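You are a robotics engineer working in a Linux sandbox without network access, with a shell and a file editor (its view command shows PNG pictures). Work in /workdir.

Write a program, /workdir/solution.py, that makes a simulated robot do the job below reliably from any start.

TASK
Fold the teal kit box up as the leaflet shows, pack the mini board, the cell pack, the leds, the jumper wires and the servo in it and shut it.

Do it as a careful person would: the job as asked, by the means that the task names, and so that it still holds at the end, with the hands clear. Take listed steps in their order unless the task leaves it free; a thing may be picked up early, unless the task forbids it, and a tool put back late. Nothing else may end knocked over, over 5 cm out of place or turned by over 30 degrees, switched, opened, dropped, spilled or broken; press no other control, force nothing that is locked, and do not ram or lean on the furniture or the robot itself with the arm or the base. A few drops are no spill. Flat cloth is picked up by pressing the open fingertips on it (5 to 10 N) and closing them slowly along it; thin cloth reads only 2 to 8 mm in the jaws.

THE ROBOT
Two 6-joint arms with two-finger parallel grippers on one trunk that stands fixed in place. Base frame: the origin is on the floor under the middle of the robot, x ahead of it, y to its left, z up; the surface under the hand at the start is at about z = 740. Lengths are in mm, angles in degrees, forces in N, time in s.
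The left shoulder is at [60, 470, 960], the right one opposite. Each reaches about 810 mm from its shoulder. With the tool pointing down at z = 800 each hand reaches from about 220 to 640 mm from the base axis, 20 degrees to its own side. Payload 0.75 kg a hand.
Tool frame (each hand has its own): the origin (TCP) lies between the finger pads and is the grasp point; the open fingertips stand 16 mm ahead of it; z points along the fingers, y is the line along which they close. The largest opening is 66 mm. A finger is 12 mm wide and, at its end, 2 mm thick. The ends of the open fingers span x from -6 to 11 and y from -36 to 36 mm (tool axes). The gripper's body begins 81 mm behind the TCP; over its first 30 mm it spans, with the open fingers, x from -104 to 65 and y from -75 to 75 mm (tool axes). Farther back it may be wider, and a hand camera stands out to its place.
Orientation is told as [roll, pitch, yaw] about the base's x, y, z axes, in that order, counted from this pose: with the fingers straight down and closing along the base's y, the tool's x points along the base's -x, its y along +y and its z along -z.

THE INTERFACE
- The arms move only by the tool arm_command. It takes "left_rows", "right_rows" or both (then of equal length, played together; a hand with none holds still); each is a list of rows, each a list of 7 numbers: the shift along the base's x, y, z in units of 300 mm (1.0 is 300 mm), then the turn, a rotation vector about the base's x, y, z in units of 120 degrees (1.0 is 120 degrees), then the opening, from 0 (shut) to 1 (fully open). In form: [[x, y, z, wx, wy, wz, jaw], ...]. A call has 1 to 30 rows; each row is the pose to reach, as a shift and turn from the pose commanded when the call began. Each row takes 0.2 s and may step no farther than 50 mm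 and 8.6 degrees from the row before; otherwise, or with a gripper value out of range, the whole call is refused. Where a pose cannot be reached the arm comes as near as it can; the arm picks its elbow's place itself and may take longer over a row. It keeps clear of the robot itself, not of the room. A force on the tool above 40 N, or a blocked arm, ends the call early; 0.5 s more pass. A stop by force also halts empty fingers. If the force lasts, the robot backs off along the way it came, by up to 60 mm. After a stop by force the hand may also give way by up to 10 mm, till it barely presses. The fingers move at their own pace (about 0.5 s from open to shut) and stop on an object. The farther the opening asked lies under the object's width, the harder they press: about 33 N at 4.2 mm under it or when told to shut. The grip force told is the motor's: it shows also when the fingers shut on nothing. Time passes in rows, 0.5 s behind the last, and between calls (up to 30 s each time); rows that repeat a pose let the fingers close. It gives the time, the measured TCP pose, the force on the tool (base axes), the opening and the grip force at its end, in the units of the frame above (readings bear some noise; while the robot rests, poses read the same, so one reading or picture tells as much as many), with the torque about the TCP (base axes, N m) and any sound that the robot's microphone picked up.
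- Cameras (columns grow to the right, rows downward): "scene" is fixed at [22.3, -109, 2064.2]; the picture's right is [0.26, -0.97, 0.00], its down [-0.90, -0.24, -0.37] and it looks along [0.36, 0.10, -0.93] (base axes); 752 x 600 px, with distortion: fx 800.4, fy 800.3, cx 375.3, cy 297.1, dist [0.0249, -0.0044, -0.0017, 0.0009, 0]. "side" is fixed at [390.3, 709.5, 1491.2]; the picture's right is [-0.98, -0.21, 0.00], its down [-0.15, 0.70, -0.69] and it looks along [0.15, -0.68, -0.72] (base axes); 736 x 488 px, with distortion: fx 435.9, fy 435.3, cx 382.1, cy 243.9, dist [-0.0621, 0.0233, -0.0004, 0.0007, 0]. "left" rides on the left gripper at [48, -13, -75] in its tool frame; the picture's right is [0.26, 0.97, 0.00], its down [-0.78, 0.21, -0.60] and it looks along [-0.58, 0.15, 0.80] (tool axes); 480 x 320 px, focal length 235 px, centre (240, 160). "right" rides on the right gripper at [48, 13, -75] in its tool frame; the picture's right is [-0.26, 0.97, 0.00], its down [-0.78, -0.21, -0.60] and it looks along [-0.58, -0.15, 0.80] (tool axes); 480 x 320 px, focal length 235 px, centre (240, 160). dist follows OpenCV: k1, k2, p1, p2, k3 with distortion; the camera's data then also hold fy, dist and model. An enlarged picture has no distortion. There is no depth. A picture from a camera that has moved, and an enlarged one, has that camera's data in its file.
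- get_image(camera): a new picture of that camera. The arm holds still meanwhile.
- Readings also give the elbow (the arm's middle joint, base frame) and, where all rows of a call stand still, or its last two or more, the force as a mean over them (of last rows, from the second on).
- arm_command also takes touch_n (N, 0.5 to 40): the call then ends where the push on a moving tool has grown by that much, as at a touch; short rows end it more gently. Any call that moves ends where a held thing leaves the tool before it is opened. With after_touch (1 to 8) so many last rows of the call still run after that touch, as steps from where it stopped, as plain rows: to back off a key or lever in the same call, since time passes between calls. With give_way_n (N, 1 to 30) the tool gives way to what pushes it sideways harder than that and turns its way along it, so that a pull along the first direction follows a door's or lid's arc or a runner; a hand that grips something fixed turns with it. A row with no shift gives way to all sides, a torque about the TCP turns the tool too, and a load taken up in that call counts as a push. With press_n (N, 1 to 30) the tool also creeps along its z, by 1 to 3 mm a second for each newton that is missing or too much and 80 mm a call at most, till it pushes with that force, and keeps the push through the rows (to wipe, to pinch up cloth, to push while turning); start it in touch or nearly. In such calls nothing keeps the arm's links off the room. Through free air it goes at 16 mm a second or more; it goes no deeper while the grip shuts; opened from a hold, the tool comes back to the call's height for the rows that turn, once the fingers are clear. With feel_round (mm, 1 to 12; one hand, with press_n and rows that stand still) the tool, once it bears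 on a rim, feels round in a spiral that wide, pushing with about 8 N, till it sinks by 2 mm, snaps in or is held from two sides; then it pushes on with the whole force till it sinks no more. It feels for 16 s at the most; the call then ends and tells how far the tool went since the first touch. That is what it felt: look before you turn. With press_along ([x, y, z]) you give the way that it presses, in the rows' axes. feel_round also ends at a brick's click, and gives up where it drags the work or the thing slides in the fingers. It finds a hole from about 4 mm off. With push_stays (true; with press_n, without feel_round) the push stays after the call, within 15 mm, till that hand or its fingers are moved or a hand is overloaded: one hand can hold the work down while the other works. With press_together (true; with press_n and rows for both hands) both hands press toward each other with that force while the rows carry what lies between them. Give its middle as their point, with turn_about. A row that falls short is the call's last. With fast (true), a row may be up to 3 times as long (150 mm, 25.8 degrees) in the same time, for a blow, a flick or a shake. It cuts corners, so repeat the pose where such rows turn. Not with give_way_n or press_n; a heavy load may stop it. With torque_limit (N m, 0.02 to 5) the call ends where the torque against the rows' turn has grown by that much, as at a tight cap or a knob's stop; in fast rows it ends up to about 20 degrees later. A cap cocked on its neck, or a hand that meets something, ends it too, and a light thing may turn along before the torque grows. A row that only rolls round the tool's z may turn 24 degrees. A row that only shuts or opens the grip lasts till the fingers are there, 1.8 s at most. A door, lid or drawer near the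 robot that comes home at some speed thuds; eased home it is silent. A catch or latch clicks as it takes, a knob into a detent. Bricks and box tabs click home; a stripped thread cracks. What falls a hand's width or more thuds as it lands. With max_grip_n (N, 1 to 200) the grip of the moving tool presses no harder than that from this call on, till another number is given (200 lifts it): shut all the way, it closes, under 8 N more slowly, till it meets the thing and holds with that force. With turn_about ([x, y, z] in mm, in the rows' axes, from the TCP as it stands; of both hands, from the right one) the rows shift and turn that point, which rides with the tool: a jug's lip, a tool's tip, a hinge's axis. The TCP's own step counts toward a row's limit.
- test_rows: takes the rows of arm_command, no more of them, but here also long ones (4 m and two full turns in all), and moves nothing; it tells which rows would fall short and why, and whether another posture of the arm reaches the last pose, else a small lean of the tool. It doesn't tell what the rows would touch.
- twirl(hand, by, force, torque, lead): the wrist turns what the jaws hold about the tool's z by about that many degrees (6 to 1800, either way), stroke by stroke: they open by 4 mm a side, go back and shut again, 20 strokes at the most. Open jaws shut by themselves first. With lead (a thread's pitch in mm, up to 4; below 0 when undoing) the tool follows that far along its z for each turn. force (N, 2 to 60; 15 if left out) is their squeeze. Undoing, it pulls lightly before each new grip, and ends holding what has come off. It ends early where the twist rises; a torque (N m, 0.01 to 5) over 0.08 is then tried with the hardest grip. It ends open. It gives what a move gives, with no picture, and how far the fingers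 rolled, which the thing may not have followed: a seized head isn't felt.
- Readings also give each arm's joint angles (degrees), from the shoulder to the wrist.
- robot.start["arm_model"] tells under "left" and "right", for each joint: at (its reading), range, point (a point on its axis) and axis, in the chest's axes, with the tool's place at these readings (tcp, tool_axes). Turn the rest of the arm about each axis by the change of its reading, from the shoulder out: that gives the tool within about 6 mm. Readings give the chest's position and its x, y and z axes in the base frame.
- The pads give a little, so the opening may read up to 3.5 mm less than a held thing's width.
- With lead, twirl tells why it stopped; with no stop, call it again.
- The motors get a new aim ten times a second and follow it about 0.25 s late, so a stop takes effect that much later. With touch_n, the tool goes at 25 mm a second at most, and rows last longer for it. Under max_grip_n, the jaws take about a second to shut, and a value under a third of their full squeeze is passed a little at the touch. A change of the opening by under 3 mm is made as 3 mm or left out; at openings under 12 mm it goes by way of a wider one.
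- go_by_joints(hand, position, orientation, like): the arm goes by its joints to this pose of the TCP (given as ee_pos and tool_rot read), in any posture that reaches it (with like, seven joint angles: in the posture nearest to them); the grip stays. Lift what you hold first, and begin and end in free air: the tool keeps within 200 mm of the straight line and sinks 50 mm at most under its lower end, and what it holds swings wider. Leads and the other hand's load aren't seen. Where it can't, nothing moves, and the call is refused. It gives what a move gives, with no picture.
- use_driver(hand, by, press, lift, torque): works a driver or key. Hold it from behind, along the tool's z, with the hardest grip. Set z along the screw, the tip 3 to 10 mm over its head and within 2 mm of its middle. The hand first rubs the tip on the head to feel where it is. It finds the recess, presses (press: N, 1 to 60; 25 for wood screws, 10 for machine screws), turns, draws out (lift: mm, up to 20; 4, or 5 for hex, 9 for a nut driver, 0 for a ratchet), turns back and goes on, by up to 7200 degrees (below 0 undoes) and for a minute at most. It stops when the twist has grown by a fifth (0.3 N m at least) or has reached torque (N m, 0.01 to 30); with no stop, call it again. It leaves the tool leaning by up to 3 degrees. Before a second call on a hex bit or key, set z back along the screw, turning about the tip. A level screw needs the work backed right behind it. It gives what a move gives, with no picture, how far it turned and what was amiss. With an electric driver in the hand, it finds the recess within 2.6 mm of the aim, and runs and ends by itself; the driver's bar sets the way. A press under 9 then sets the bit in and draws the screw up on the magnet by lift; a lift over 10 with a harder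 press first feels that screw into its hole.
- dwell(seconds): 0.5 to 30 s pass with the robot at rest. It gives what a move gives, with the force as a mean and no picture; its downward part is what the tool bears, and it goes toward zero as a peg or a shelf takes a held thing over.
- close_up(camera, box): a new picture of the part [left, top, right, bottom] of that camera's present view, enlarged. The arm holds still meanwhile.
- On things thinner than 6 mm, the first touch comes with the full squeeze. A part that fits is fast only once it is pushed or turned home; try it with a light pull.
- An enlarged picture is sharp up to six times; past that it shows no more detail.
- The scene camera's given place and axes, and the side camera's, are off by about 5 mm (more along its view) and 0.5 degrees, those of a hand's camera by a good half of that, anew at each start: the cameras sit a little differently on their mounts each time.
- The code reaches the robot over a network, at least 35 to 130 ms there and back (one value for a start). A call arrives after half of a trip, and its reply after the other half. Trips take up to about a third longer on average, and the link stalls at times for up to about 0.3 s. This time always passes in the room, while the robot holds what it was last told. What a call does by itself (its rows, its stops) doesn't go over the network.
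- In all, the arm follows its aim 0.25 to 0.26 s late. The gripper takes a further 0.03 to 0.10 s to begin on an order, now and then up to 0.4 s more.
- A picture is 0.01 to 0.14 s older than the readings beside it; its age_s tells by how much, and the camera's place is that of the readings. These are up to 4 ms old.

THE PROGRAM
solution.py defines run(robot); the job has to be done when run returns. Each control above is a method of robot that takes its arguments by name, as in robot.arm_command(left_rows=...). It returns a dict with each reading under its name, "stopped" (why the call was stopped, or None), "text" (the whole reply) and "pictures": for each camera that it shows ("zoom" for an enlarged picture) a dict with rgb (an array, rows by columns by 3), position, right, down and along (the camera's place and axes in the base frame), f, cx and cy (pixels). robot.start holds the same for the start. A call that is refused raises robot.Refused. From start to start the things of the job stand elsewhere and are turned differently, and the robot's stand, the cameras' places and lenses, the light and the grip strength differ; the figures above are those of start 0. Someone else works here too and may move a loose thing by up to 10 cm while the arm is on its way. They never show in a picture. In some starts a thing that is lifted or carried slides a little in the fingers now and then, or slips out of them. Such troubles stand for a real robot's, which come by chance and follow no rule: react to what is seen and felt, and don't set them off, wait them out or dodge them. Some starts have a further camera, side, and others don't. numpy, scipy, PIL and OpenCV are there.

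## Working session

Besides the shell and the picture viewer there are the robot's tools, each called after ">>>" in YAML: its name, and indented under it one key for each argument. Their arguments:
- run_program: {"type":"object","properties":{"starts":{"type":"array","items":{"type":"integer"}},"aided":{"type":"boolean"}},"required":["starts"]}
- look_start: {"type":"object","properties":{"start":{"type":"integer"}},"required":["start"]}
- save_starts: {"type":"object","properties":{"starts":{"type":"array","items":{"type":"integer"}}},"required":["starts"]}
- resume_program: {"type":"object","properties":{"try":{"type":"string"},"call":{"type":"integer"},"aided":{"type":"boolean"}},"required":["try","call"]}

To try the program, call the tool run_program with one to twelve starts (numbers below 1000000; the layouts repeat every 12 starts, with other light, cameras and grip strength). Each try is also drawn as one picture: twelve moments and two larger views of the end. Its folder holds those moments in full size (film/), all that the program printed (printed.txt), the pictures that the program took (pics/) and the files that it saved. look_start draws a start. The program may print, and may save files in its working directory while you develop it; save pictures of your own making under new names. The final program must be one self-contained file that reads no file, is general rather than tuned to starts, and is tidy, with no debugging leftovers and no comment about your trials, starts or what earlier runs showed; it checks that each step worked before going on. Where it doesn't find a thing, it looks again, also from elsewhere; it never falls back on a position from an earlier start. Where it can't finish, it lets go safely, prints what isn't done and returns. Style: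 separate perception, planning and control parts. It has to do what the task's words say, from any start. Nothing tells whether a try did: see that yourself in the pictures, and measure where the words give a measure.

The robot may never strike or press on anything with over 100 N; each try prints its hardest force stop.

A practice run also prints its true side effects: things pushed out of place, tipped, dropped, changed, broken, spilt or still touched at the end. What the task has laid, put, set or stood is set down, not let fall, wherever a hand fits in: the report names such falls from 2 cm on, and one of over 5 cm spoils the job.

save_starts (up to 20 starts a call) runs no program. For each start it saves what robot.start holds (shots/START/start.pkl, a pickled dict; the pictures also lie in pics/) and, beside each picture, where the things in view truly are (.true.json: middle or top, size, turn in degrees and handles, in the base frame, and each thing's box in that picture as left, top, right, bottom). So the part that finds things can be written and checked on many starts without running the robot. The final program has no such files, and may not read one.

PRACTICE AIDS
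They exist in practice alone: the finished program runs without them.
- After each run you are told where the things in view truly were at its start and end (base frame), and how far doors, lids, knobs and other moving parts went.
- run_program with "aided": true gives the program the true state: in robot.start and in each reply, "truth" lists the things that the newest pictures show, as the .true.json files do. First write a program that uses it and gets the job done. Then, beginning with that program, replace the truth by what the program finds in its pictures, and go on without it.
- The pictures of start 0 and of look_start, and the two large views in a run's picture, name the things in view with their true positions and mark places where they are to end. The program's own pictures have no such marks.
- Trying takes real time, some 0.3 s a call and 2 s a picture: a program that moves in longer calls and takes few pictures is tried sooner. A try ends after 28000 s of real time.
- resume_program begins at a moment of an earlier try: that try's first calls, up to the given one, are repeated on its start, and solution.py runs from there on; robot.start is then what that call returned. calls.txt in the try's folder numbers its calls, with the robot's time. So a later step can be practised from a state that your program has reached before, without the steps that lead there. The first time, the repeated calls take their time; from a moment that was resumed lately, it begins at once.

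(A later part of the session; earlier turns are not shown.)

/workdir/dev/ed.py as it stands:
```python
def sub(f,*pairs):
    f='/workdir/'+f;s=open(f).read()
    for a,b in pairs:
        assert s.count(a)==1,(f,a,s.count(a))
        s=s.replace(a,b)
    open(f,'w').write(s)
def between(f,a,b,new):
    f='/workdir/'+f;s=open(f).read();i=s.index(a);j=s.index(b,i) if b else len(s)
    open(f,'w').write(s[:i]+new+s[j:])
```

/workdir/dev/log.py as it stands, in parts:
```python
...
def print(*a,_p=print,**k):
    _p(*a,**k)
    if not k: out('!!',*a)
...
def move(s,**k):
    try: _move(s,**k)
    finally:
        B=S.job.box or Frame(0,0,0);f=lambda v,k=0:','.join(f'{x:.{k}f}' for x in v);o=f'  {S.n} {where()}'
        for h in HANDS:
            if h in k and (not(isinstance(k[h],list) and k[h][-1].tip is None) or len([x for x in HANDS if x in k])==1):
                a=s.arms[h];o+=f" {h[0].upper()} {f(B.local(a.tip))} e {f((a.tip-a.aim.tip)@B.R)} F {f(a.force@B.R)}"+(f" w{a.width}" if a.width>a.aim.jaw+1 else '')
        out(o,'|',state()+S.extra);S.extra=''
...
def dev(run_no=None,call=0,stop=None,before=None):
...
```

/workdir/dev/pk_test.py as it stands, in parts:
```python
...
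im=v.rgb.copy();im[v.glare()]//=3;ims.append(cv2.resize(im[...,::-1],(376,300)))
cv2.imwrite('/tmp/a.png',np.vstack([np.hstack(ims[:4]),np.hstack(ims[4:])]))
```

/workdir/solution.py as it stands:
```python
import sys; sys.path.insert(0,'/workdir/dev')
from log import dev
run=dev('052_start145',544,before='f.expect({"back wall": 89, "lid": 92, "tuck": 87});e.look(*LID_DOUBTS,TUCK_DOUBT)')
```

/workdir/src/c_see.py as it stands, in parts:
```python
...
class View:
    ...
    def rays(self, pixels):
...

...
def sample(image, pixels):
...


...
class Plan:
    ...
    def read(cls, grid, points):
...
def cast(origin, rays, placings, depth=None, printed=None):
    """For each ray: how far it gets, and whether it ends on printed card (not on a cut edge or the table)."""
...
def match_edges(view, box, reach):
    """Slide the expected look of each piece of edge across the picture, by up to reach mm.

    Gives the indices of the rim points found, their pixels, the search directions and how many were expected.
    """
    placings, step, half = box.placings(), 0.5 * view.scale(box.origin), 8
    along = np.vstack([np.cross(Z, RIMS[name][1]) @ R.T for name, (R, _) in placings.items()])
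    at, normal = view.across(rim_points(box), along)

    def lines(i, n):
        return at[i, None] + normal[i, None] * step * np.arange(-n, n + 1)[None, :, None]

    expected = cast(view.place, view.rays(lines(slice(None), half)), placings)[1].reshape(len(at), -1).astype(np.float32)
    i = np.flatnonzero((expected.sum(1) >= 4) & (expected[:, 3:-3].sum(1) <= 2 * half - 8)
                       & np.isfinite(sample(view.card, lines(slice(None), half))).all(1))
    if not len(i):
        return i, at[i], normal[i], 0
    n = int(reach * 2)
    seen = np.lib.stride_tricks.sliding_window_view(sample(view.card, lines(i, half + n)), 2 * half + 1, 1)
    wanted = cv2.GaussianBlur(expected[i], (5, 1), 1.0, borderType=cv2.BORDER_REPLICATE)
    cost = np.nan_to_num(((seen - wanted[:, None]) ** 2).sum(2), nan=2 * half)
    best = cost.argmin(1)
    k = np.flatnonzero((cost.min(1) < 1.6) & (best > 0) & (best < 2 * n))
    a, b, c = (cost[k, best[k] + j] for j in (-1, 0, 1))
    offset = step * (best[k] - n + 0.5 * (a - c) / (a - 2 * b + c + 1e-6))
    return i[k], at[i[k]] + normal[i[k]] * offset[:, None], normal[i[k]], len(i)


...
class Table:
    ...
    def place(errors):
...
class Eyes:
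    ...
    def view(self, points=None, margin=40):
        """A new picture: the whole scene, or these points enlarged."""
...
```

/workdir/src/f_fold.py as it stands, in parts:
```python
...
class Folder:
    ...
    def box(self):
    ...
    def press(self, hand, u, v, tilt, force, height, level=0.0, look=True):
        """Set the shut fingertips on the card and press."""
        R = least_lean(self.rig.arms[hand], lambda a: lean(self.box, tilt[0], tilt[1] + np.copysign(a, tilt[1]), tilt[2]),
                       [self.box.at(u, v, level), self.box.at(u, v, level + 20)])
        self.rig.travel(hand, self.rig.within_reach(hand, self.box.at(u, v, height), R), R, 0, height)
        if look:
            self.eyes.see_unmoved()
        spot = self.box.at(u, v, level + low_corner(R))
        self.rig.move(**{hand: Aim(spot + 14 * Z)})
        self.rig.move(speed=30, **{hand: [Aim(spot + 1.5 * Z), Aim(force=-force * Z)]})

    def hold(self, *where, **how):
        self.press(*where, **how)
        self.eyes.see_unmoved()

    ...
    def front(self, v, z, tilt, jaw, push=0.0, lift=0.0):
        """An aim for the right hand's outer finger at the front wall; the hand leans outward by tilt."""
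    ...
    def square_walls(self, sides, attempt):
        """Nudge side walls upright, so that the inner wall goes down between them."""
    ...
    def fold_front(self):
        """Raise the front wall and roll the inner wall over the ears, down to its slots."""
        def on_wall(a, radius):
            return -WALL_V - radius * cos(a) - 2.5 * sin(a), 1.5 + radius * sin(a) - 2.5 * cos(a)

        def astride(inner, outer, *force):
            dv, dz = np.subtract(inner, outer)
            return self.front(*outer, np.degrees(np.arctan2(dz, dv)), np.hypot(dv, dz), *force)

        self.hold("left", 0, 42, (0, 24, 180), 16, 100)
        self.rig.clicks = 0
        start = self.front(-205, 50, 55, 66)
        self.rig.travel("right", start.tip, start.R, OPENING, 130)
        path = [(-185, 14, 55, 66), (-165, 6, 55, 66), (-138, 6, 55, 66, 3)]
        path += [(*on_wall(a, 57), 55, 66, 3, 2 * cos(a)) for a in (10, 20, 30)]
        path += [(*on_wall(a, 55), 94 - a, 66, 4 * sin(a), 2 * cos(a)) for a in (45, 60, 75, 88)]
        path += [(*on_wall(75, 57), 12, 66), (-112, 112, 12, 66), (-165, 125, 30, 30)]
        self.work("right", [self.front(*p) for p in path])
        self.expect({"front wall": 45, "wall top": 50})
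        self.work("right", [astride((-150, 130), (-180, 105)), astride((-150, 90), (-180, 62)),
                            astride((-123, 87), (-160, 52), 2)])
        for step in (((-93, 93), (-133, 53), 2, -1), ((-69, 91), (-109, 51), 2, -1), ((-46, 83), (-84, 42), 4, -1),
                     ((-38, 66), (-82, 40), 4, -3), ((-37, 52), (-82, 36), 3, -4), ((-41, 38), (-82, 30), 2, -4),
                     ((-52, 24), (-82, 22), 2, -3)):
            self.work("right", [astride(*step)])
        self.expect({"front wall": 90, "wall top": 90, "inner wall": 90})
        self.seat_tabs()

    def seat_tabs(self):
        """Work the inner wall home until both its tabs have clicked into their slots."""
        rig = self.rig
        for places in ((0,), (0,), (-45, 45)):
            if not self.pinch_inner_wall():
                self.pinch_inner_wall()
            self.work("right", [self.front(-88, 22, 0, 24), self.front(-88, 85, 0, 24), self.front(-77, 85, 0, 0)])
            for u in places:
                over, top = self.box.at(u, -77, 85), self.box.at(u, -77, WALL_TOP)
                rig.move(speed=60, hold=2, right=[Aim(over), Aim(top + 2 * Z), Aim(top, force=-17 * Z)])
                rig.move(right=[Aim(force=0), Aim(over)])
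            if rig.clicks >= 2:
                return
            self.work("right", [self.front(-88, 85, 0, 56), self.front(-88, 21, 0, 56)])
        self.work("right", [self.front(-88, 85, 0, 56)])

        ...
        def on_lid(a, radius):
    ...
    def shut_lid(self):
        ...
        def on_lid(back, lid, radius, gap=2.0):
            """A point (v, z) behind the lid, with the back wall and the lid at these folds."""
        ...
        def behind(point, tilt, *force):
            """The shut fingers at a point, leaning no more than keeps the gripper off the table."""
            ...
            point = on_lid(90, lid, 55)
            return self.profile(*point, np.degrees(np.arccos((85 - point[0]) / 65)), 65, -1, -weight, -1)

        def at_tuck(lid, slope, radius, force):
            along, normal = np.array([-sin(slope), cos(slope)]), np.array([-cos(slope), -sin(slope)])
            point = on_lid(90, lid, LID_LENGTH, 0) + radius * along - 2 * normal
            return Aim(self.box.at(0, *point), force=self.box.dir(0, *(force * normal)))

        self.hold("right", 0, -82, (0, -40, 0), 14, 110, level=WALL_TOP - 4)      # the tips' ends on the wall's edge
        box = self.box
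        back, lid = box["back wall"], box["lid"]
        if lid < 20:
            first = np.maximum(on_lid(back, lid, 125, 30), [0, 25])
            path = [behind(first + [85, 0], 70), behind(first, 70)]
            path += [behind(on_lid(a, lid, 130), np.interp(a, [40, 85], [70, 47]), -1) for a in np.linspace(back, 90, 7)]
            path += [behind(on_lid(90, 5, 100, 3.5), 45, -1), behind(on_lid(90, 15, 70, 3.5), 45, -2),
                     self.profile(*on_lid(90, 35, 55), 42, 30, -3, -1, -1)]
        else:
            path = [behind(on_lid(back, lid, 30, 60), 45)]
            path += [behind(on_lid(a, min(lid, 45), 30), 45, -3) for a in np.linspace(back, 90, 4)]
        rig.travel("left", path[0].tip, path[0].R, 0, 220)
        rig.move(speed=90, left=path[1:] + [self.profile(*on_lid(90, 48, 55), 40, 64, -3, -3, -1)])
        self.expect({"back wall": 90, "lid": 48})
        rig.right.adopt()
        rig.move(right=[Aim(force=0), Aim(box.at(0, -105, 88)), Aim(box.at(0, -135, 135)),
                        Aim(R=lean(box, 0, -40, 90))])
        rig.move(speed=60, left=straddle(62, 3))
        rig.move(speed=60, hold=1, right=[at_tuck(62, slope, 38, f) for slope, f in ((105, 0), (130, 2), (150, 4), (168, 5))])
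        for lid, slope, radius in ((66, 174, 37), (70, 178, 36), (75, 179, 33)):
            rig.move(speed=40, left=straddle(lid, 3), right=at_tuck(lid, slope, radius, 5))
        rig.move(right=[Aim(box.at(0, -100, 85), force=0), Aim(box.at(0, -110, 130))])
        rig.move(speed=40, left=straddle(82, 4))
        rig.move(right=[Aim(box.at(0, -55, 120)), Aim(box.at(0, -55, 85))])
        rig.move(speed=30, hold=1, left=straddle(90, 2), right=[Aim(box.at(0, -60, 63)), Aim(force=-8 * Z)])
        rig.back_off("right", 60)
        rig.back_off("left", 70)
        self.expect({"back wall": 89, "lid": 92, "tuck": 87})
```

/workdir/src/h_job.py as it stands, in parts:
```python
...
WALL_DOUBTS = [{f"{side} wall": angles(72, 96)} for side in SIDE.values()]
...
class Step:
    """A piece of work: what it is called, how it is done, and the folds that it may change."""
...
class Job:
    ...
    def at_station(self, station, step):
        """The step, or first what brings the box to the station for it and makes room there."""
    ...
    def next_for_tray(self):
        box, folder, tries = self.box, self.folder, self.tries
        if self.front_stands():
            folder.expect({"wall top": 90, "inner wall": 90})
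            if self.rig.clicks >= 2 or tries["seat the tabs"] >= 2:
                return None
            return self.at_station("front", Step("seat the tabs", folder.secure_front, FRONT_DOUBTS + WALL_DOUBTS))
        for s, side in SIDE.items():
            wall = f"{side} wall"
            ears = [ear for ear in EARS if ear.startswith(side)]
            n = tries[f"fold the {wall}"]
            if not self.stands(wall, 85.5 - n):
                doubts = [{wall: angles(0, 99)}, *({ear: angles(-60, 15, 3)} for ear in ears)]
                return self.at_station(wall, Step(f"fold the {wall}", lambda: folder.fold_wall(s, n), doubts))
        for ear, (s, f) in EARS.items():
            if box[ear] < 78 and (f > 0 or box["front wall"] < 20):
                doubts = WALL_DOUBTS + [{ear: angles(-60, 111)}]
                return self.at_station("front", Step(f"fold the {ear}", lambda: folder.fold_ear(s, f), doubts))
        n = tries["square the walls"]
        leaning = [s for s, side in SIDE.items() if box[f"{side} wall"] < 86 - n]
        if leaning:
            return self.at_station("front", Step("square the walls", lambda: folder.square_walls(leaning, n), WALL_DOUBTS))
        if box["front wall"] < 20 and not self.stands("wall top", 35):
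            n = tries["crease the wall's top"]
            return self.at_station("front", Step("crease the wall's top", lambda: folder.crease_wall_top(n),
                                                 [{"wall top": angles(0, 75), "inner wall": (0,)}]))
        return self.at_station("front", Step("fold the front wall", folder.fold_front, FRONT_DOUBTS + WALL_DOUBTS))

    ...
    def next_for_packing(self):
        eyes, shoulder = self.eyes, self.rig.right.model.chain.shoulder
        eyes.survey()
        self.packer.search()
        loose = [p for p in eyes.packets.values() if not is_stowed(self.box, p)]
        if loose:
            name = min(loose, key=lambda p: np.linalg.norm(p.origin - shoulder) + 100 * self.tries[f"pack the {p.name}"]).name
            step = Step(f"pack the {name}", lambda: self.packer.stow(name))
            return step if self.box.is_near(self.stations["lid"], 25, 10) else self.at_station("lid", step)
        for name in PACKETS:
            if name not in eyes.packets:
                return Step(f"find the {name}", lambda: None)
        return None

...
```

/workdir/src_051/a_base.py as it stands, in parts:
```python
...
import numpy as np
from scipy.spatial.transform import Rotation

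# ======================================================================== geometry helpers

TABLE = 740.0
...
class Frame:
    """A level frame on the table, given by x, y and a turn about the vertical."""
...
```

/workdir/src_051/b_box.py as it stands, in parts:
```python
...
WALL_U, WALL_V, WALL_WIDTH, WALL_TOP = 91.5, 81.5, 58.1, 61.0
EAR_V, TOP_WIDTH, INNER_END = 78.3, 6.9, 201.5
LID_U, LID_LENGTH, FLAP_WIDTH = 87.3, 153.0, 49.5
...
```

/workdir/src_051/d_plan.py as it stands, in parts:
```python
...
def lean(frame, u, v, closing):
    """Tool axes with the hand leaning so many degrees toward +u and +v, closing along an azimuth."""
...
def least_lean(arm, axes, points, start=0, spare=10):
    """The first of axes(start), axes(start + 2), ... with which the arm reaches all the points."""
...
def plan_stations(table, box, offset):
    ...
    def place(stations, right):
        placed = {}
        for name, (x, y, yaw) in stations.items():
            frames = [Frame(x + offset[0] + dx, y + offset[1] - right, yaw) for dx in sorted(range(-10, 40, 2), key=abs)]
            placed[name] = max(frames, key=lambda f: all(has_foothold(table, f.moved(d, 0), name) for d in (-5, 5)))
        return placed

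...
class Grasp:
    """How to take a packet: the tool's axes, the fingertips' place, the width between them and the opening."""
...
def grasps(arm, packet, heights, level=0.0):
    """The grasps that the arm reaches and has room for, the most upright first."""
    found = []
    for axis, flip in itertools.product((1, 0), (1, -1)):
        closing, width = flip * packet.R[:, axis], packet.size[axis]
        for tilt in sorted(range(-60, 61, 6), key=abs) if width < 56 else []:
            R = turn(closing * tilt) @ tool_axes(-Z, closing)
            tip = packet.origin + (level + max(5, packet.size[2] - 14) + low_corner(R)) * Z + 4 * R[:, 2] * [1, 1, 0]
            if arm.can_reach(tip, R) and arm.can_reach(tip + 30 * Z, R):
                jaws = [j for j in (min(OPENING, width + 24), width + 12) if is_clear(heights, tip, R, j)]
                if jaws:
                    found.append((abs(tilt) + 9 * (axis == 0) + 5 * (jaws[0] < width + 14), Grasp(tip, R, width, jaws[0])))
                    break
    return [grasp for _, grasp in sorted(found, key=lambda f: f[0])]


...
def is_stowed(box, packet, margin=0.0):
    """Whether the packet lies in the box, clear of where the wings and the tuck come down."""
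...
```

```bash
cd /workdir && python3 - <<'E'
import sys; sys.path.insert(0,'/workdir/dev')
from ed import *
sub('src/c_see.py',('''    expected = cast(view.place, view.rays(lines(slice(None), half)), placings)[1].reshape(len(at), -1).astype(np.float32)
    i = np.flatnonzero((expected.sum(1) >= 4) & (expected[:, 3:-3].sum(1) <= 2 * half - 8)
                       & np.isfinite(sample(view.card, lines(slice(None), half))).all(1))''',
'''    short = lines(slice(None), half)
    expected = cast(view.place, view.rays(short), placings)[1].reshape(len(at), -1).astype(np.float32)
    i = np.flatnonzero((expected.sum(1) >= 4) & (expected[:, 3:-3].sum(1) <= 2 * half - 8)
                       & np.isfinite(sample(view.card, short)).all(1))'''))
sub('src/d_plan.py',('''            frames = [Frame(x + offset[0] + dx, y + offset[1] - right, yaw) for dx in sorted(range(-10, 40, 2), key=abs)]
''','''            frames = [Frame(*(offset + [x + dx, y - right]), yaw) for dx in sorted(range(-10, 40, 2), key=abs)]
'''),('''                    found.append((abs(tilt) + 9 * (axis == 0) + 5 * (jaws[0] < width + 14), Grasp(tip, R, width, jaws[0])))
''','''                    cost = abs(tilt) + 9 * (axis == 0) + 5 * (jaws[0] < width + 14)
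                    found.append((cost, Grasp(tip, R, width, jaws[0])))
'''))
sub('src/f_fold.py',('''        """Set the shut fingertips on the card and press."""
        R = least_lean(self.rig.arms[hand], lambda a: lean(self.box, tilt[0], tilt[1] + np.copysign(a, tilt[1]), tilt[2]),
''','''        """Set the shut fingertips on the card and press. tilt: the lean toward u and v, and the closing azimuth."""
        to_u, to_v, closing = tilt
        R = least_lean(self.rig.arms[hand], lambda a: lean(self.box, to_u, to_v + np.copysign(a, to_v), closing),
'''),('''            path += [behind(on_lid(a, lid, 130), np.interp(a, [40, 85], [70, 47]), -1) for a in np.linspace(back, 90, 7)]
''','''            path += [behind(on_lid(a, lid, 130), np.interp(a, [40, 85], [70, 47]), -1)
                     for a in np.linspace(back, 90, 7)]
'''),('''        rig.move(speed=60, hold=1, right=[at_tuck(62, slope, 38, f) for slope, f in ((105, 0), (130, 2), (150, 4), (168, 5))])
''','''        rig.move(speed=60, hold=1, right=[at_tuck(62, slope, 38, force)
                                          for slope, force in ((105, 0), (130, 2), (150, 4), (168, 5))])
'''),('''    def hold(self, *where, **how):
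''','''    def hold(self, *where, **how):
        """Press the box down, and make sure that it has stayed in its place."""
'''),
('''        self.hold("right", 0, -82, (0, -40, 0), 14, 110, level=WALL_TOP - 4)      # the tips' ends on the wall's edge''',
 '''        self.hold("right", 0, -82, (0, -40, 0), 14, 110, level=WALL_TOP - 4)      # across the crease, not along it'''))
sub('src/h_job.py',('''            return self.at_station("front", Step("square the walls", lambda: folder.square_walls(leaning, n), WALL_DOUBTS))
''','''            step = Step("square the walls", lambda: folder.square_walls(leaning, n), WALL_DOUBTS)
            return self.at_station("front", step)
'''),('''        loose = [p for p in eyes.packets.values() if not is_stowed(self.box, p)]
        if loose:
            name = min(loose, key=lambda p: np.linalg.norm(p.origin - shoulder) + 100 * self.tries[f"pack the {p.name}"]).name
''','''        effort = {name: np.linalg.norm(packet.origin - shoulder) + 100 * self.tries[f"pack the {name}"]
                  for name, packet in eyes.packets.items() if not is_stowed(self.box, packet)}
        if effort:
            name = min(effort, key=effort.get)
'''))
E
cat > src/0_head.txt <<'E'
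"""Folds the teal kit box, packs the five packets into it and shuts it.

The box is tracked as a model of hinged panels that is fitted to the scene camera's pictures. Each arm is first
calibrated on the flat blank. Then, in the leaflet's order, one hand holds the box down while the other folds: side
walls, ears, front wall with its tabs, the lid's wings and tuck, back wall. The right hand packs, and both shut the
lid. The box is looked at after every step, and a step that has not worked is done again.

Parts: geometry and models, perception, planning, control, the hands' skills, and the job's sequence.
Lengths are in mm, angles in degrees and forces in N.
"""
E
cat > dev/build.sh <<'E'
cd /workdir; cat src/0_head.txt > solution.py; first=1; for f in src/[a-h]*.py; do [ -z "$first" ] && echo >> solution.py; first=; cat $f >> solution.py; done
awk 'length>120{print "long "FNR}' solution.py; python3 dev/lint.py
E
cat > dev/lint.py <<'E'
import ast,re,collections
s=open('/workdir/solution.py').read();t=ast.parse(s)
used=collections.Counter(re.findall(r'[A-Za-z_]\w*',s))
for n in ast.walk(t):
    if isinstance(n,(ast.FunctionDef,ast.ClassDef)) and used[n.name]<2 and not n.name.startswith('__'): print('unused',n.name)
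    if isinstance(n,ast.FunctionDef):
        st={x.id for x in ast.walk(n) if isinstance(x,ast.Name) and isinstance(x.ctx,ast.Store)}|{a.arg for a in n.args.args}
        ld={x.id for x in ast.walk(n) if isinstance(x,ast.Name) and isinstance(x.ctx,ast.Load)}
        for v in st-ld-{'_','self','cls'}: print('unused local',n.name,v)
    if isinstance(n,ast.Name) and isinstance(n.ctx,ast.Store) and used[n.id]<2: print('unused',n.id)
    if isinstance(n,ast.Attribute) and isinstance(n.ctx,ast.Store) and used[n.attr]<2: print('unused attr',n.attr)
for m in re.finditer(r'\n{4,}',s): print('blank lines at',s[:m.start()].count('\n'))
print('lines',s.count('\n'))
E
sh dev/build.sh; python3 dev/dry.py 14 | cut -c1-200; cat > dev/dev.sh <<'E'
printf "import sys; sys.path.insert(0,'/workdir/dev')\nfrom log import dev\nrun=dev($1)\n" > /workdir/solution.py
E
```

```text
unused run
unused TOP_WIDTH
blank lines at 221
lines 2068
NW spare 50 []
FAR spare 9 []
near back ear spare 32 []
far back ear spare 71 []
near front ear spare 95 []
far front ear spare 53 []
sq spare 65 []
WT spare 61 []
front spare 76 []
secure spare 83 []
nwg spare 40 []
fwg spare 18 []
TK spare 59 []
BW spare 57 []
shut spare 40 []
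```

```bash
cd /workdir && python3 - <<'E'
import sys; sys.path.insert(0,'/workdir/dev')
from ed import *
sub('src/b_box.py',('EAR_V, TOP_WIDTH, INNER_END = 78.3, 6.9, 201.5','EAR_V, INNER_END = 78.3, 201.5'))
E
sed -n 215,226p solution.py; head -c 100 src/b_box.py | od -c | head -2; tail -c 30 src/a_base.py | od -c
```

```text
        e, base = self.errors, turn(self.errors[9:12])
        p = self.chain.shoulder + base.T @ (tip - TIP * R[:, 2] - self.chain.shoulder - e[6:9])
        q, spare = self.chain.inverse(p, base.T @ R, None if near is None else near + e[:6])
        return q - self._offsets(q - e[:6], e), spare


def joint_margin(q):
    return min((q - JOINT_MIN).min(), (JOINT_MAX - q).min())



# ======================================================================== the kit box and its contents
0000000  \n   #       =   =   =   =   =   =   =   =   =   =   =   =   =
0000020   =   =   =   =   =   =   =   =   =   =   =   =   =   =   =   =
0000000   i   n   (   )   ,       (   J   O   I   N   T   _   M   A   X
0000020       -       q   )   .   m   i   n   (   )   )  \n  \n
0000036
```

```bash
cd /workdir && python3 - <<'E'
s=open('src/a_base.py').read().rstrip('\n')+'\n'
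s=s.replace("Rotation\n\n# ====","Rotation\n\n\n# ====")
open('src/a_base.py','w').write(s)
E
sh dev/build.sh; cp solution.py built_055.py
```

```text
unused run
lines 2068
```

>>> run_program:
  starts: [200,201,202,203]

```text
start 200: the program ran to its end; ended at 985 s after 655 calls; force stops 0; side effects: none; picture: runs/055_start200/film.png
truly, at the start (base frame, mm): teal kit box middle [399.0, 109.0, 741.0], turned -5.0 degrees; mini board middle [374.0, -278.0, 748.0], turned 172.0 degrees; teal kit box inside top [399.0, 111.0, 743.0], turned -5.0 degrees; cell pack middle [507.0, -140.0, 748.0], turned 19.0 degrees; leds middle [584.0, -275.0, 748.0], turned -5.0 degrees; jumper wires middle [325.0, -191.0, 748.0], turned -91.0 degrees; servo middle [650.0, -153.0, 749.0], turned -31.0 degrees; teal kit box inner wall middle [384.0, -65.0, 741.0], turned to -0.0 degrees (shut 90.0, open 0.0); teal kit box front wall middle [389.0, -1.0, 741.0], turned to -0.0 degrees (shut 90.0, open 0.0); teal kit box wall top middle [386.0, -34.0, 741.0], turned to -0.0 degrees (shut 90.0, open 0.0); teal kit box left side middle [278.0, 119.0, 741.0], turned to 0.0 degrees (shut 90.0, open 0.0); teal kit box left front ear middle [269.0, 12.0, 741.0], turned to -0.0 degrees (shut 90.0, open 0.0); teal kit box back wall middle [408.0, 219.0, 741.0], turned to -0.0 degrees (shut 90.0, open 0.0); teal kit box left back ear middle [288.0, 226.0, 741.0], turned to 0.0 degrees (shut 90.0, open 0.0); teal kit box right side middle [519.0, 99.0, 741.0], turned to -0.0 degrees (shut 90.0, open 0.0); teal kit box right front ear middle [510.0, -8.0, 741.0], turned to -0.0 degrees (shut 90.0, open 0.0)
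truly, at the end (base frame, mm): teal kit box middle [399.0, -128.0, 741.0], turned 0.0 degrees; mini board middle [360.0, -99.0, 751.0], turned 90.0 degrees; teal kit box inside top [399.0, -126.0, 743.0], turned 0.0 degrees; cell pack middle [444.0, -165.0, 751.0], turned -88.0 degrees; leds middle [407.0, -163.0, 751.0], turned -93.0 degrees; jumper wires middle [410.0, -97.0, 751.0], turned -90.0 degrees; servo middle [351.0, -166.0, 752.0], turned -90.0 degrees; purple keycap middle [345.0, 542.0, 746.0], turned -92.0 degrees; orange keycap middle [345.0, 492.0, 746.0], turned -87.0 degrees; blue keycap middle [397.0, 542.0, 746.0], turned -94.0 degrees; red keycap middle [397.0, 492.0, 746.0], turned -90.0 degrees; yellow keycap middle [449.0, 542.0, 746.0], turned -83.0 degrees; pink keycap middle [449.0, 592.0, 746.0], turned -89.0 degrees; brass knob middle [515.0, 572.0, 748.0], turned -90.0 degrees; brass knob middle [515.0, 512.0, 748.0], turned -90.0 degrees; teal kit box wall top middle [399.0, -206.0, 800.0], turned to 87.3 degrees (shut 90.0, open 0.0)
truly, parts that move: teal kit box inner wall turns from 90 (shut) to 0 (open) degrees: -0 at the start, -0.8 to 110.2 on the way, 92 at the end; teal kit box front wall turns from 90 (shut) to 0 (open) degrees: -0 at the start, -0 to 90.5 on the way, 89.5 at the end; teal kit box wall top turns from 90 (shut) to 0 (open) degrees: -0 at the start, -0.1 to 98.4 on the way, 87.3 at the end; teal kit box left side turns from 90 (shut) to 0 (open) degrees: 0 at the start, 0 to 161.2 on the way, 89.7 at the end; teal kit box left front ear turns from 90 (shut) to 0 (open) degrees: -0 at the start, -77.2 to 165.8 on the way, 89.6 at the end; teal kit box back wall turns from 90 (shut) to 0 (open) degrees: -0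 at the start, -0.1 to 90.4 on the way, 88.3 at the end; teal kit box left back ear turns from 90 (shut) to 0 (open) degrees: 0 at the start, -77.1 to 165.6 on the way, 90.1 at the end; teal kit box right side turns from 90 (shut) to 0 (open) degrees: -0 at the start, -0 to 161.6 on the way, 89.7 at the end
The kit box is folded, packed and shut.

start 201: the program ran to its end; ended at 878 s after 592 calls; force stops 0; side effects: none; picture: runs/055_start201/film.png
truly, at the start (base frame, mm): teal kit box middle [397.0, 6.0, 741.0], turned 20.0 degrees; mini board middle [438.0, -372.0, 748.0], turned -51.0 degrees; teal kit box inside top [396.0, 7.0, 743.0], turned 20.0 degrees; cell pack middle [437.0, -278.0, 748.0], turned -85.0 degrees; leds middle [303.0, -343.0, 748.0], turned 69.0 degrees; jumper wires middle [544.0, -240.0, 748.0], turned -45.0 degrees; servo middle [314.0, -211.0, 749.0], turned -50.0 degrees; teal kit box back wall middle [359.0, 110.0, 741.0], turned to -0.0 degrees (shut 90.0, open 0.0); teal kit box left side middle [283.0, -35.0, 741.0], turned to 0.0 degrees (shut 90.0, open 0.0); teal kit box left back ear middle [247.0, 66.0, 741.0], turned to 0.0 degrees (shut 90.0, open 0.0); teal kit box front wall middle [434.0, -98.0, 741.0], turned to -0.0 degrees (shut 90.0, open 0.0); teal kit box inner wall middle [456.0, -159.0, 741.0], turned to -0.0 degrees (shut 90.0, open 0.0); teal kit box left front ear middle [320.0, -136.0, 741.0], turned to -0.0 degrees (shut 90.0, open 0.0); teal kit box right side middle [510.0, 47.0, 741.0], turned to -0.0 degrees (shut 90.0, open 0.0); teal kit box right back ear middle [473.0, 148.0, 741.0], turned to 0.0 degrees (shut 90.0, open 0.0); teal kit box wall top middle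 [445.0, -129.0, 741.0], turned to -0.0 degrees (shut 90.0, open 0.0)
truly, at the end (base frame, mm): teal kit box middle [401.0, -131.0, 741.0], turned 0.0 degrees; mini board middle [363.0, -101.0, 751.0], turned -89.0 degrees; teal kit box inside top [401.0, -130.0, 743.0], turned 0.0 degrees; cell pack middle [449.0, -164.0, 751.0], turned -90.0 degrees; leds middle [404.0, -171.0, 751.0], turned 90.0 degrees; jumper wires middle [414.0, -102.0, 751.0], turned -90.0 degrees; servo middle [357.0, -171.0, 752.0], turned -89.0 degrees; green keycap middle [345.0, 492.0, 746.0], turned -88.0 degrees; white keycap middle [397.0, 492.0, 746.0], turned -96.0 degrees; purple keycap middle [345.0, 442.0, 746.0], turned -92.0 degrees; blue keycap middle [397.0, 442.0, 746.0], turned -94.0 degrees; keypad case middle [445.0, 612.0, 757.0], turned -90.0 degrees; pink keycap middle [449.0, 492.0, 746.0], turned -89.0 degrees; orange keycap middle [345.0, 392.0, 746.0], turned -87.0 degrees; yellow keycap middle [449.0, 442.0, 746.0], turned -83.0 degrees; red keycap middle [397.0, 392.0, 746.0], turned -90.0 degrees
truly, parts that move: teal kit box back wall turns from 90 (shut) to 0 (open) degrees: -0 at the start, -0.1 to 90.4 on the way, 90.1 at the end; teal kit box left side turns from 90 (shut) to 0 (open) degrees: 0 at the start, 0 to 161.6 on the way, 89.5 at the end; teal kit box left back ear turns from 90 (shut) to 0 (open) degrees: 0 at the start, -78.8 to 170 on the way, 89.7 at the end; teal kit box front wall turns from 90 (shut) to 0 (open) degrees: -0 at the start, -0 to 90.6 on the way, 89.6 at the end; teal kit box inner wall turns from 90 (shut) to 0 (open) degrees: -0 at the start, -1 to 110.9 on the way, 96.8 at the end; teal kit box left front ear turns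 from 90 (shut) to 0 (open) degrees: -0 at the start, -77.8 to 165.5 on the way, 89.6 at the end; teal kit box right side turns from 90 (shut) to 0 (open) degrees: -0 at the start, -0 to 161.4 on the way, 88.8 at the end; teal kit box right back ear turns from 90 (shut) to 0 (open) degrees: 0 at the start, -78 to 167.1 on the way, 89.7 at the end
pack the leds: the leds is not in the fingers
The kit box is folded, packed and shut.

start 202: the program ran to its end; ended at 896 s after 614 calls; force stops 0; side effects: none; picture: runs/055_start202/film.png
truly, at the start (base frame, mm): teal kit box middle [412.0, 95.0, 741.0], turned -18.0 degrees; mini board middle [282.0, -230.0, 748.0], turned 164.0 degrees; teal kit box inside top [413.0, 96.0, 743.0], turned -18.0 degrees; cell pack middle [422.0, -317.0, 748.0], turned 13.0 degrees; leds middle [617.0, -209.0, 748.0], turned -172.0 degrees; jumper wires middle [460.0, -177.0, 748.0], turned -87.0 degrees; servo middle [513.0, -286.0, 749.0], turned 89.0 degrees; teal kit box front wall middle [378.0, -11.0, 741.0], turned to -0.0 degrees (shut 90.0, open 0.0); teal kit box wall top middle [368.0, -41.0, 741.0], turned to -0.0 degrees (shut 90.0, open 0.0); teal kit box left front ear middle [264.0, 30.0, 741.0], turned to -0.0 degrees (shut 90.0, open 0.0); teal kit box inner wall middle [358.0, -72.0, 741.0], turned to -0.0 degrees (shut 90.0, open 0.0); teal kit box left side middle [297.0, 132.0, 741.0], turned to 0.0 degrees (shut 90.0, open 0.0); teal kit box right front ear middle [493.0, -45.0, 741.0], turned to -0.0 degrees (shut 90.0, open 0.0); teal kit box right side middle [527.0, 57.0, 741.0], turned to -0.0 degrees (shut 90.0, open 0.0); teal kit box back wall middle [447.0, 200.0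, 741.0], turned to -0.0 degrees (shut 90.0, open 0.0); teal kit box left back ear middle [331.0, 234.0, 741.0], turned to 0.0 degrees (shut 90.0, open 0.0)
truly, at the end (base frame, mm): teal kit box middle [408.0, -124.0, 741.0], turned 1.0 degrees; mini board middle [371.0, -90.0, 751.0], turned -89.0 degrees; teal kit box inside top [408.0, -122.0, 743.0], turned 1.0 degrees; cell pack middle [459.0, -153.0, 751.0], turned 91.0 degrees; leds middle [414.0, -158.0, 751.0], turned 91.0 degrees; jumper wires middle [421.0, -88.0, 751.0], turned -89.0 degrees; servo middle [366.0, -161.0, 752.0], turned 91.0 degrees; green keycap middle [295.0, 542.0, 746.0], turned -88.0 degrees; white keycap middle [347.0, 542.0, 746.0], turned -96.0 degrees; purple keycap middle [295.0, 492.0, 746.0], turned -92.0 degrees; blue keycap middle [347.0, 492.0, 746.0], turned -94.0 degrees; pink keycap middle [399.0, 542.0, 746.0], turned -89.0 degrees; orange keycap middle [295.0, 442.0, 746.0], turned -87.0 degrees; yellow keycap middle [399.0, 492.0, 746.0], turned -83.0 degrees; red keycap middle [347.0, 442.0, 746.0], turned -90.0 degrees; keypad case middle [395.0, 662.0, 757.0], turned -90.0 degrees
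truly, parts that move: teal kit box front wall turns from 90 (shut) to 0 (open) degrees: -0 at the start, -0 to 90.5 on the way, 89.6 at the end; teal kit box wall top turns from 90 (shut) to 0 (open) degrees: -0 at the start, -0.2 to 98 on the way, 89.6 at the end; teal kit box left front ear turns from 90 (shut) to 0 (open) degrees: -0 at the start, -78 to 165.3 on the way, 89.6 at the end; teal kit box inner wall turns from 90 (shut) to 0 (open) degrees: -0 at the start, -0.8 to 110.4 on the way, 90.8 at the end; teal kit box left side turns from 90 (shut) to 0 (open) degrees: 0 at the start, 0 to 161.8 on the way, 89.6 at the end; teal kit box right front ear turns from 90 (shut) to 0 (open) degrees: -0 at the start, -76.8 to 168.7 on the way, 89.6 at the end; teal kit box right side turns from 90 (shut) to 0 (open) degrees: -0 at the start, -0 to 161.3 on the way, 89.2 at the end; teal kit box back wall turns from 90 (shut) to 0 (open) degrees: -0 at the start, -0.1 to 90.4 on the way, 87.9 at the end
The kit box is folded, packed and shut.

start 203: the program ran to its end; ended at 937 s after 619 calls; force stops 0; side effects: none; picture: runs/055_start203/film.png
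truly, at the start (base frame, mm): teal kit box middle [472.0, 147.0, 741.0], turned -18.0 degrees; mini board middle [519.0, -233.0, 748.0], turned 2.0 degrees; teal kit box inside top [473.0, 148.0, 743.0], turned -18.0 degrees; cell pack middle [499.0, -135.0, 748.0], turned 92.0 degrees; leds middle [392.0, -205.0, 748.0], turned 14.0 degrees; jumper wires middle [671.0, -125.0, 748.0], turned 53.0 degrees; servo middle [617.0, -213.0, 749.0], turned 166.0 degrees; teal kit box left front ear middle [324.0, 83.0, 741.0], turned to -0.0 degrees (shut 90.0, open 0.0); teal kit box left side middle [358.0, 185.0, 741.0], turned to 0.0 degrees (shut 90.0, open 0.0); teal kit box front wall middle [437.0, 42.0, 741.0], turned to -0.0 degrees (shut 90.0, open 0.0); teal kit box wall top middle [427.0, 11.0, 741.0], turned to -0.0 degrees (shut 90.0, open 0.0); teal kit box inner wall middle [417.0, -19.0, 741.0], turned to -0.0 degrees (shut 90.0, open 0.0); teal kit box left back ear middle [392.0, 287.0, 741.0], turned to 0.0 degrees (shut 90.0, open 0.0); teal kit box back wall middle [508.0, 252.0, 741.0], turned to -0.0 degrees (shut 90.0, open 0.0); teal kit box right front ear middle [553.0, 7.0, 741.0], turned to -0.0 degrees (shut 90.0, open 0.0); teal kit box right side middle [587.0, 109.0, 741.0], turned to -0.0 degrees (shut 90.0, open 0.0)
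truly, at the end (base frame, mm): teal kit box middle [397.0, -122.0, 741.0], turned 1.0 degrees; mini board middle [357.0, -88.0, 751.0], turned 91.0 degrees; teal kit box inside top [397.0, -120.0, 743.0], turned 1.0 degrees; cell pack middle [441.0, -151.0, 751.0], turned -89.0 degrees; leds middle [401.0, -158.0, 751.0], turned 90.0 degrees; jumper wires middle [405.0, -89.0, 751.0], turned 91.0 degrees; servo middle [353.0, -160.0, 752.0], turned 91.0 degrees; purple keycap middle [395.0, 542.0, 746.0], turned -92.0 degrees; orange keycap middle [395.0, 492.0, 746.0], turned -87.0 degrees; blue keycap middle [447.0, 542.0, 746.0], turned -94.0 degrees; red keycap middle [447.0, 492.0, 746.0], turned -90.0 degrees; yellow keycap middle [499.0, 542.0, 746.0], turned -83.0 degrees; brass knob middle [565.0, 572.0, 748.0], turned -90.0 degrees; brass knob middle [565.0, 512.0, 748.0], turned -90.0 degrees; teal kit box wall top middle [398.0, -200.0, 800.0], turned to 86.4 degrees (shut 90.0, open 0.0); teal kit box left front ear middle [335.0, -201.0, 771.0], turned to 89.6 degrees (shut 90.0, open 0.0)
truly, parts that move: teal kit box left front ear turns from 90 (shut) to 0 (open) degrees: -0 at the start, -77.7 to 166.9 on the way, 89.6 at the end; teal kit box left side turns from 90 (shut) to 0 (open) degrees: 0 at the start, 0 to 161.5 on the way, 89.6 at the end; teal kit box front wall turns from 90 (shut) to 0 (open) degrees: -0 at the start, -0 to 90.4 on the way, 89.5 at the end; teal kit box wall top turns from 90 (shut) to 0 (open) degrees: -0 at the start, -0.1 to 97.5 on the way, 86.4 at the end; teal kit box inner wall turns from 90 (shut) to 0 (open) degrees: -0 at the start, -0 to 110.7 on the way, 93 at the end; teal kit box left back ear turns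 from 90 (shut) to 0 (open) degrees: 0 at the start, -78.3 to 166.2 on the way, 89.7 at the end; teal kit box back wall turns from 90 (shut) to 0 (open) degrees: -0 at the start, -0.1 to 90.4 on the way, 87.9 at the end; teal kit box right front ear turns from 90 (shut) to 0 (open) degrees: -0 at the start, -78.7 to 166.3 on the way, 89.6 at the end
The kit box is folded, packed and shut.
```

```bash
cd /workdir && cat > dev/ends.py <<'E'
"""montage of the last zoom picture of each run"""
import sys,glob,cv2,numpy as np
ims=[]
for r in sorted(glob.glob(f'/workdir/runs/{sys.argv[1]}*')):
    f=sorted(glob.glob(r+'/pics/*_zoom.png'),key=lambda f:int(f.split('/')[-1].split('_')[0]))[-1]
    im=cv2.imread(f);k=min(420/im.shape[1],260/im.shape[0]);im=cv2.resize(im,None,fx=k,fy=k,interpolation=cv2.INTER_AREA)
    o=np.zeros((260,420,3),np.uint8);o[:im.shape[0],:im.shape[1]]=np.clip(im*1.4,0,255);cv2.putText(o,r[-8:],(4,16),0,.55,(255,255,255),1);ims.append(o)
c=int(sys.argv[2]) if len(sys.argv)>2 else 3
ims+=[ims[0]*0]*(-len(ims)%c)
cv2.imwrite('/tmp/a.png',np.vstack([np.hstack(ims[i:i+c]) for i in range(0,len(ims),c)]))
E
python3 dev/ends.py 055 2
```

```text
(no output)
```

View /tmp/a.png

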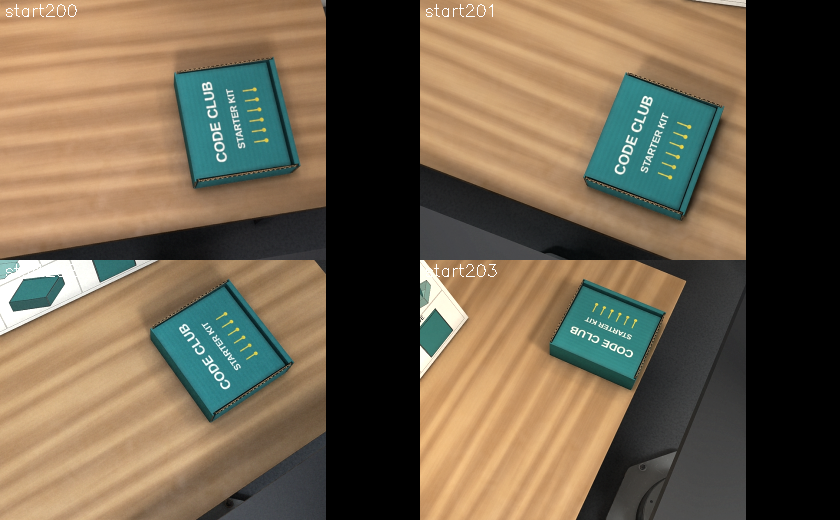

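```bash
cd /workdir && ls runs/055_start201/film runs/055_start201 | tr '\n' ' '; ls runs/055_start201/pics | grep png | sort -n | tail -3; python3 - <<'E'
import cv2,glob,numpy as np
o=[]
for s in (201,202):
    f=sorted(glob.glob(f'/workdir/runs/055_start{s}/pics/*_zoom.png'),key=lambda f:int(f.split('/')[-1].split('_')[0]))[-1]
    im=cv2.imread(f);h,w=im.shape[:2];print(h,w)
    x0,y0=(int(w*.48),int(h*.25)) if s==201 else (int(w*.44),int(h*.05))
    o.append(cv2.resize(np.clip(im[y0:y0+int(h*.62),x0:x0+int(w*.5)]*1.8,0,255).astype(np.uint8),(600,600),interpolation=cv2.INTER_CUBIC))
cv2.imwrite('/tmp/a.png',np.hstack(o))
E
```

```text
runs/055_start201: calls.txt film film.png pics printed.txt solution.py  runs/055_start201/film: 00_0s.png 01_45s.png 02_81s.png 03_144s.png 04_211s.png 05_303s.png 06_416s.png 07_502s.png 08_569s.png 09_675s.png 10_761s.png 11_878s.png 612_zoom.png
615_zoom.png
634_zoom.png
599 752
599 752
```

View /tmp/a.png

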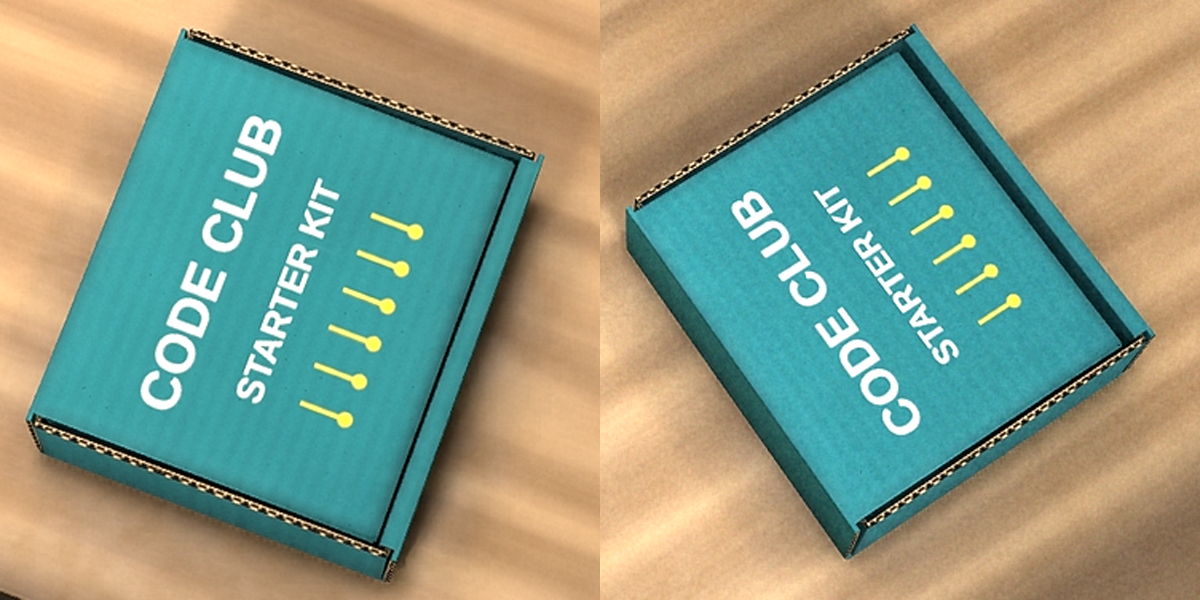

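```bash
cd /workdir && for r in runs/05[12]*/; do echo -n "${r:14:3}: "; sed -n '/== .* fold the front wall/,$p' $r/log.txt | grep -E "seat_tabs:32|seat_tabs:319|tow:9|press:29|shut_lid" | grep -E "WT=|click|seat_tabs:322" | sed -E 's/^ *[0-9]+ ([a-z_]+):([0-9]+) [RL] ([-0-9,]+) .*\|(.*)/\1\2 \3 \4;/; s/(IW|nbe|fbe|BW|LID|nfe|ffe|NW|FAR|FW|TK)=[-0-9]+ //g; s/box\([^)]*\)//; s/seat_tabs/s/' | tr -d '\n' | sed 's/  */ /g' | cut -c1-200; echo; done | grep -v ": $"
```

```text
132: s322 -1,-77,62 WT=87 heard:click, click;s323 -2,-77,81 WT=88 ;

133: s322 0,-76,63 WT=86 heard:click, click;tow94 -1,-79,43 WT=87 ;

134: s322 -0,-77,62 WT=90 heard:click, click;

135: s322 -1,-76,62 WT=90 heard:click, click;shut_lid426 -3,55,45 WT=92 ;

137: s322 -1,-77,64 WT=88 heard:click, click;

138: s322 -0,-76,63 WT=90 heard:click, click;

140: s319 -1,-77,82 WT=70 ;s322 0,-77,65 ;s322 -0,-76,66 ;s322 -45,-76,64 WT=86 heard:click, click;s322 46,-76,63 WT=90 ;

141: s322 -0,-77,65 WT=89 heard:click, click;

142: s322 0,-77,63 WT=89 heard:click, click;

144: s319 -1,-78,81 WT=77 ;s322 1,-76,64 WT=91 heard:click, click;

145: s322 -1,-77,63 WT=86 heard:click, click;press29 -2,-75,62 WT=89 ;shut_lid414 -0,344,49 WT=91 ;shut_lid415 -3,62,78 WT=93 ;shut_lid418 -2,-139,131 WT=88 ;shut_lid419 -4,60,63 WT=85 ;shut_lid420 15,-87,

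146: s322 1,-77,64 WT=88 ;shut_lid427 -0,-104,103 WT=89 ;

147: s322 -1,-76,62 WT=88 heard:click, click;s323 0,-77,83 WT=90 ;

148: s322 1,-76,65 WT=90 heard:click, click;

149: s322 1,-77,65 WT=88 ;

150: s322 -0,-77,64 WT=90 heard:click, click;shut_lid415 -0,63,81 WT=94 ;

151: s319 -2,-78,81 WT=70 ;s322 1,-77,67 ;s322 1,-77,64 WT=89 heard:click, click;

152: s322 1,-75,63 WT=89 heard:click, click;

153: s322 -1,-76,62 WT=94 heard:click, click;

154: s322 -0,-77,63 WT=89 heard:click, click;

155: s322 0,-76,64 WT=90 heard:click, click;shut_lid415 -2,63,79 WT=93 ;
```

```bash
cd /workdir && python3 - <<'E'
import sys; sys.path.insert(0,'/workdir/dev')
from ed import *
sub('src/f_fold.py',('''self.front(-88, 85, 0, 24), self.front(-77, 85, 0, 0)])
            for u in places:
                over, top = self.box.at(u, -77, 85), self.box.at(u, -77, WALL_TOP)
                rig.move(speed=60, hold=2, right=[Aim(over), Aim(top + 2 * Z), Aim(top, force=-17 * Z)])
''','''self.front(-88, 85, 0, 24)])
            for u in places:        # with the fingertips' ends across the wall's top, which they press level
                over, top = self.box.at(u, -78, 85), self.box.at(u, -78, WALL_TOP)
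                rig.move(speed=60, hold=2, right=[Aim(over, lean(self.box, -12, 0, 0), 0), Aim(top + 2 * Z),
                                                  Aim(top, force=-16 * Z)])
'''))
E
python3 dev/dry.py 14 | grep -E "front|secure" | cut -c1-300; sh dev/dev.sh
```

```text
near front ear spare 95 []
far front ear spare 53 []
front spare 76 []
secure spare 82 []
```

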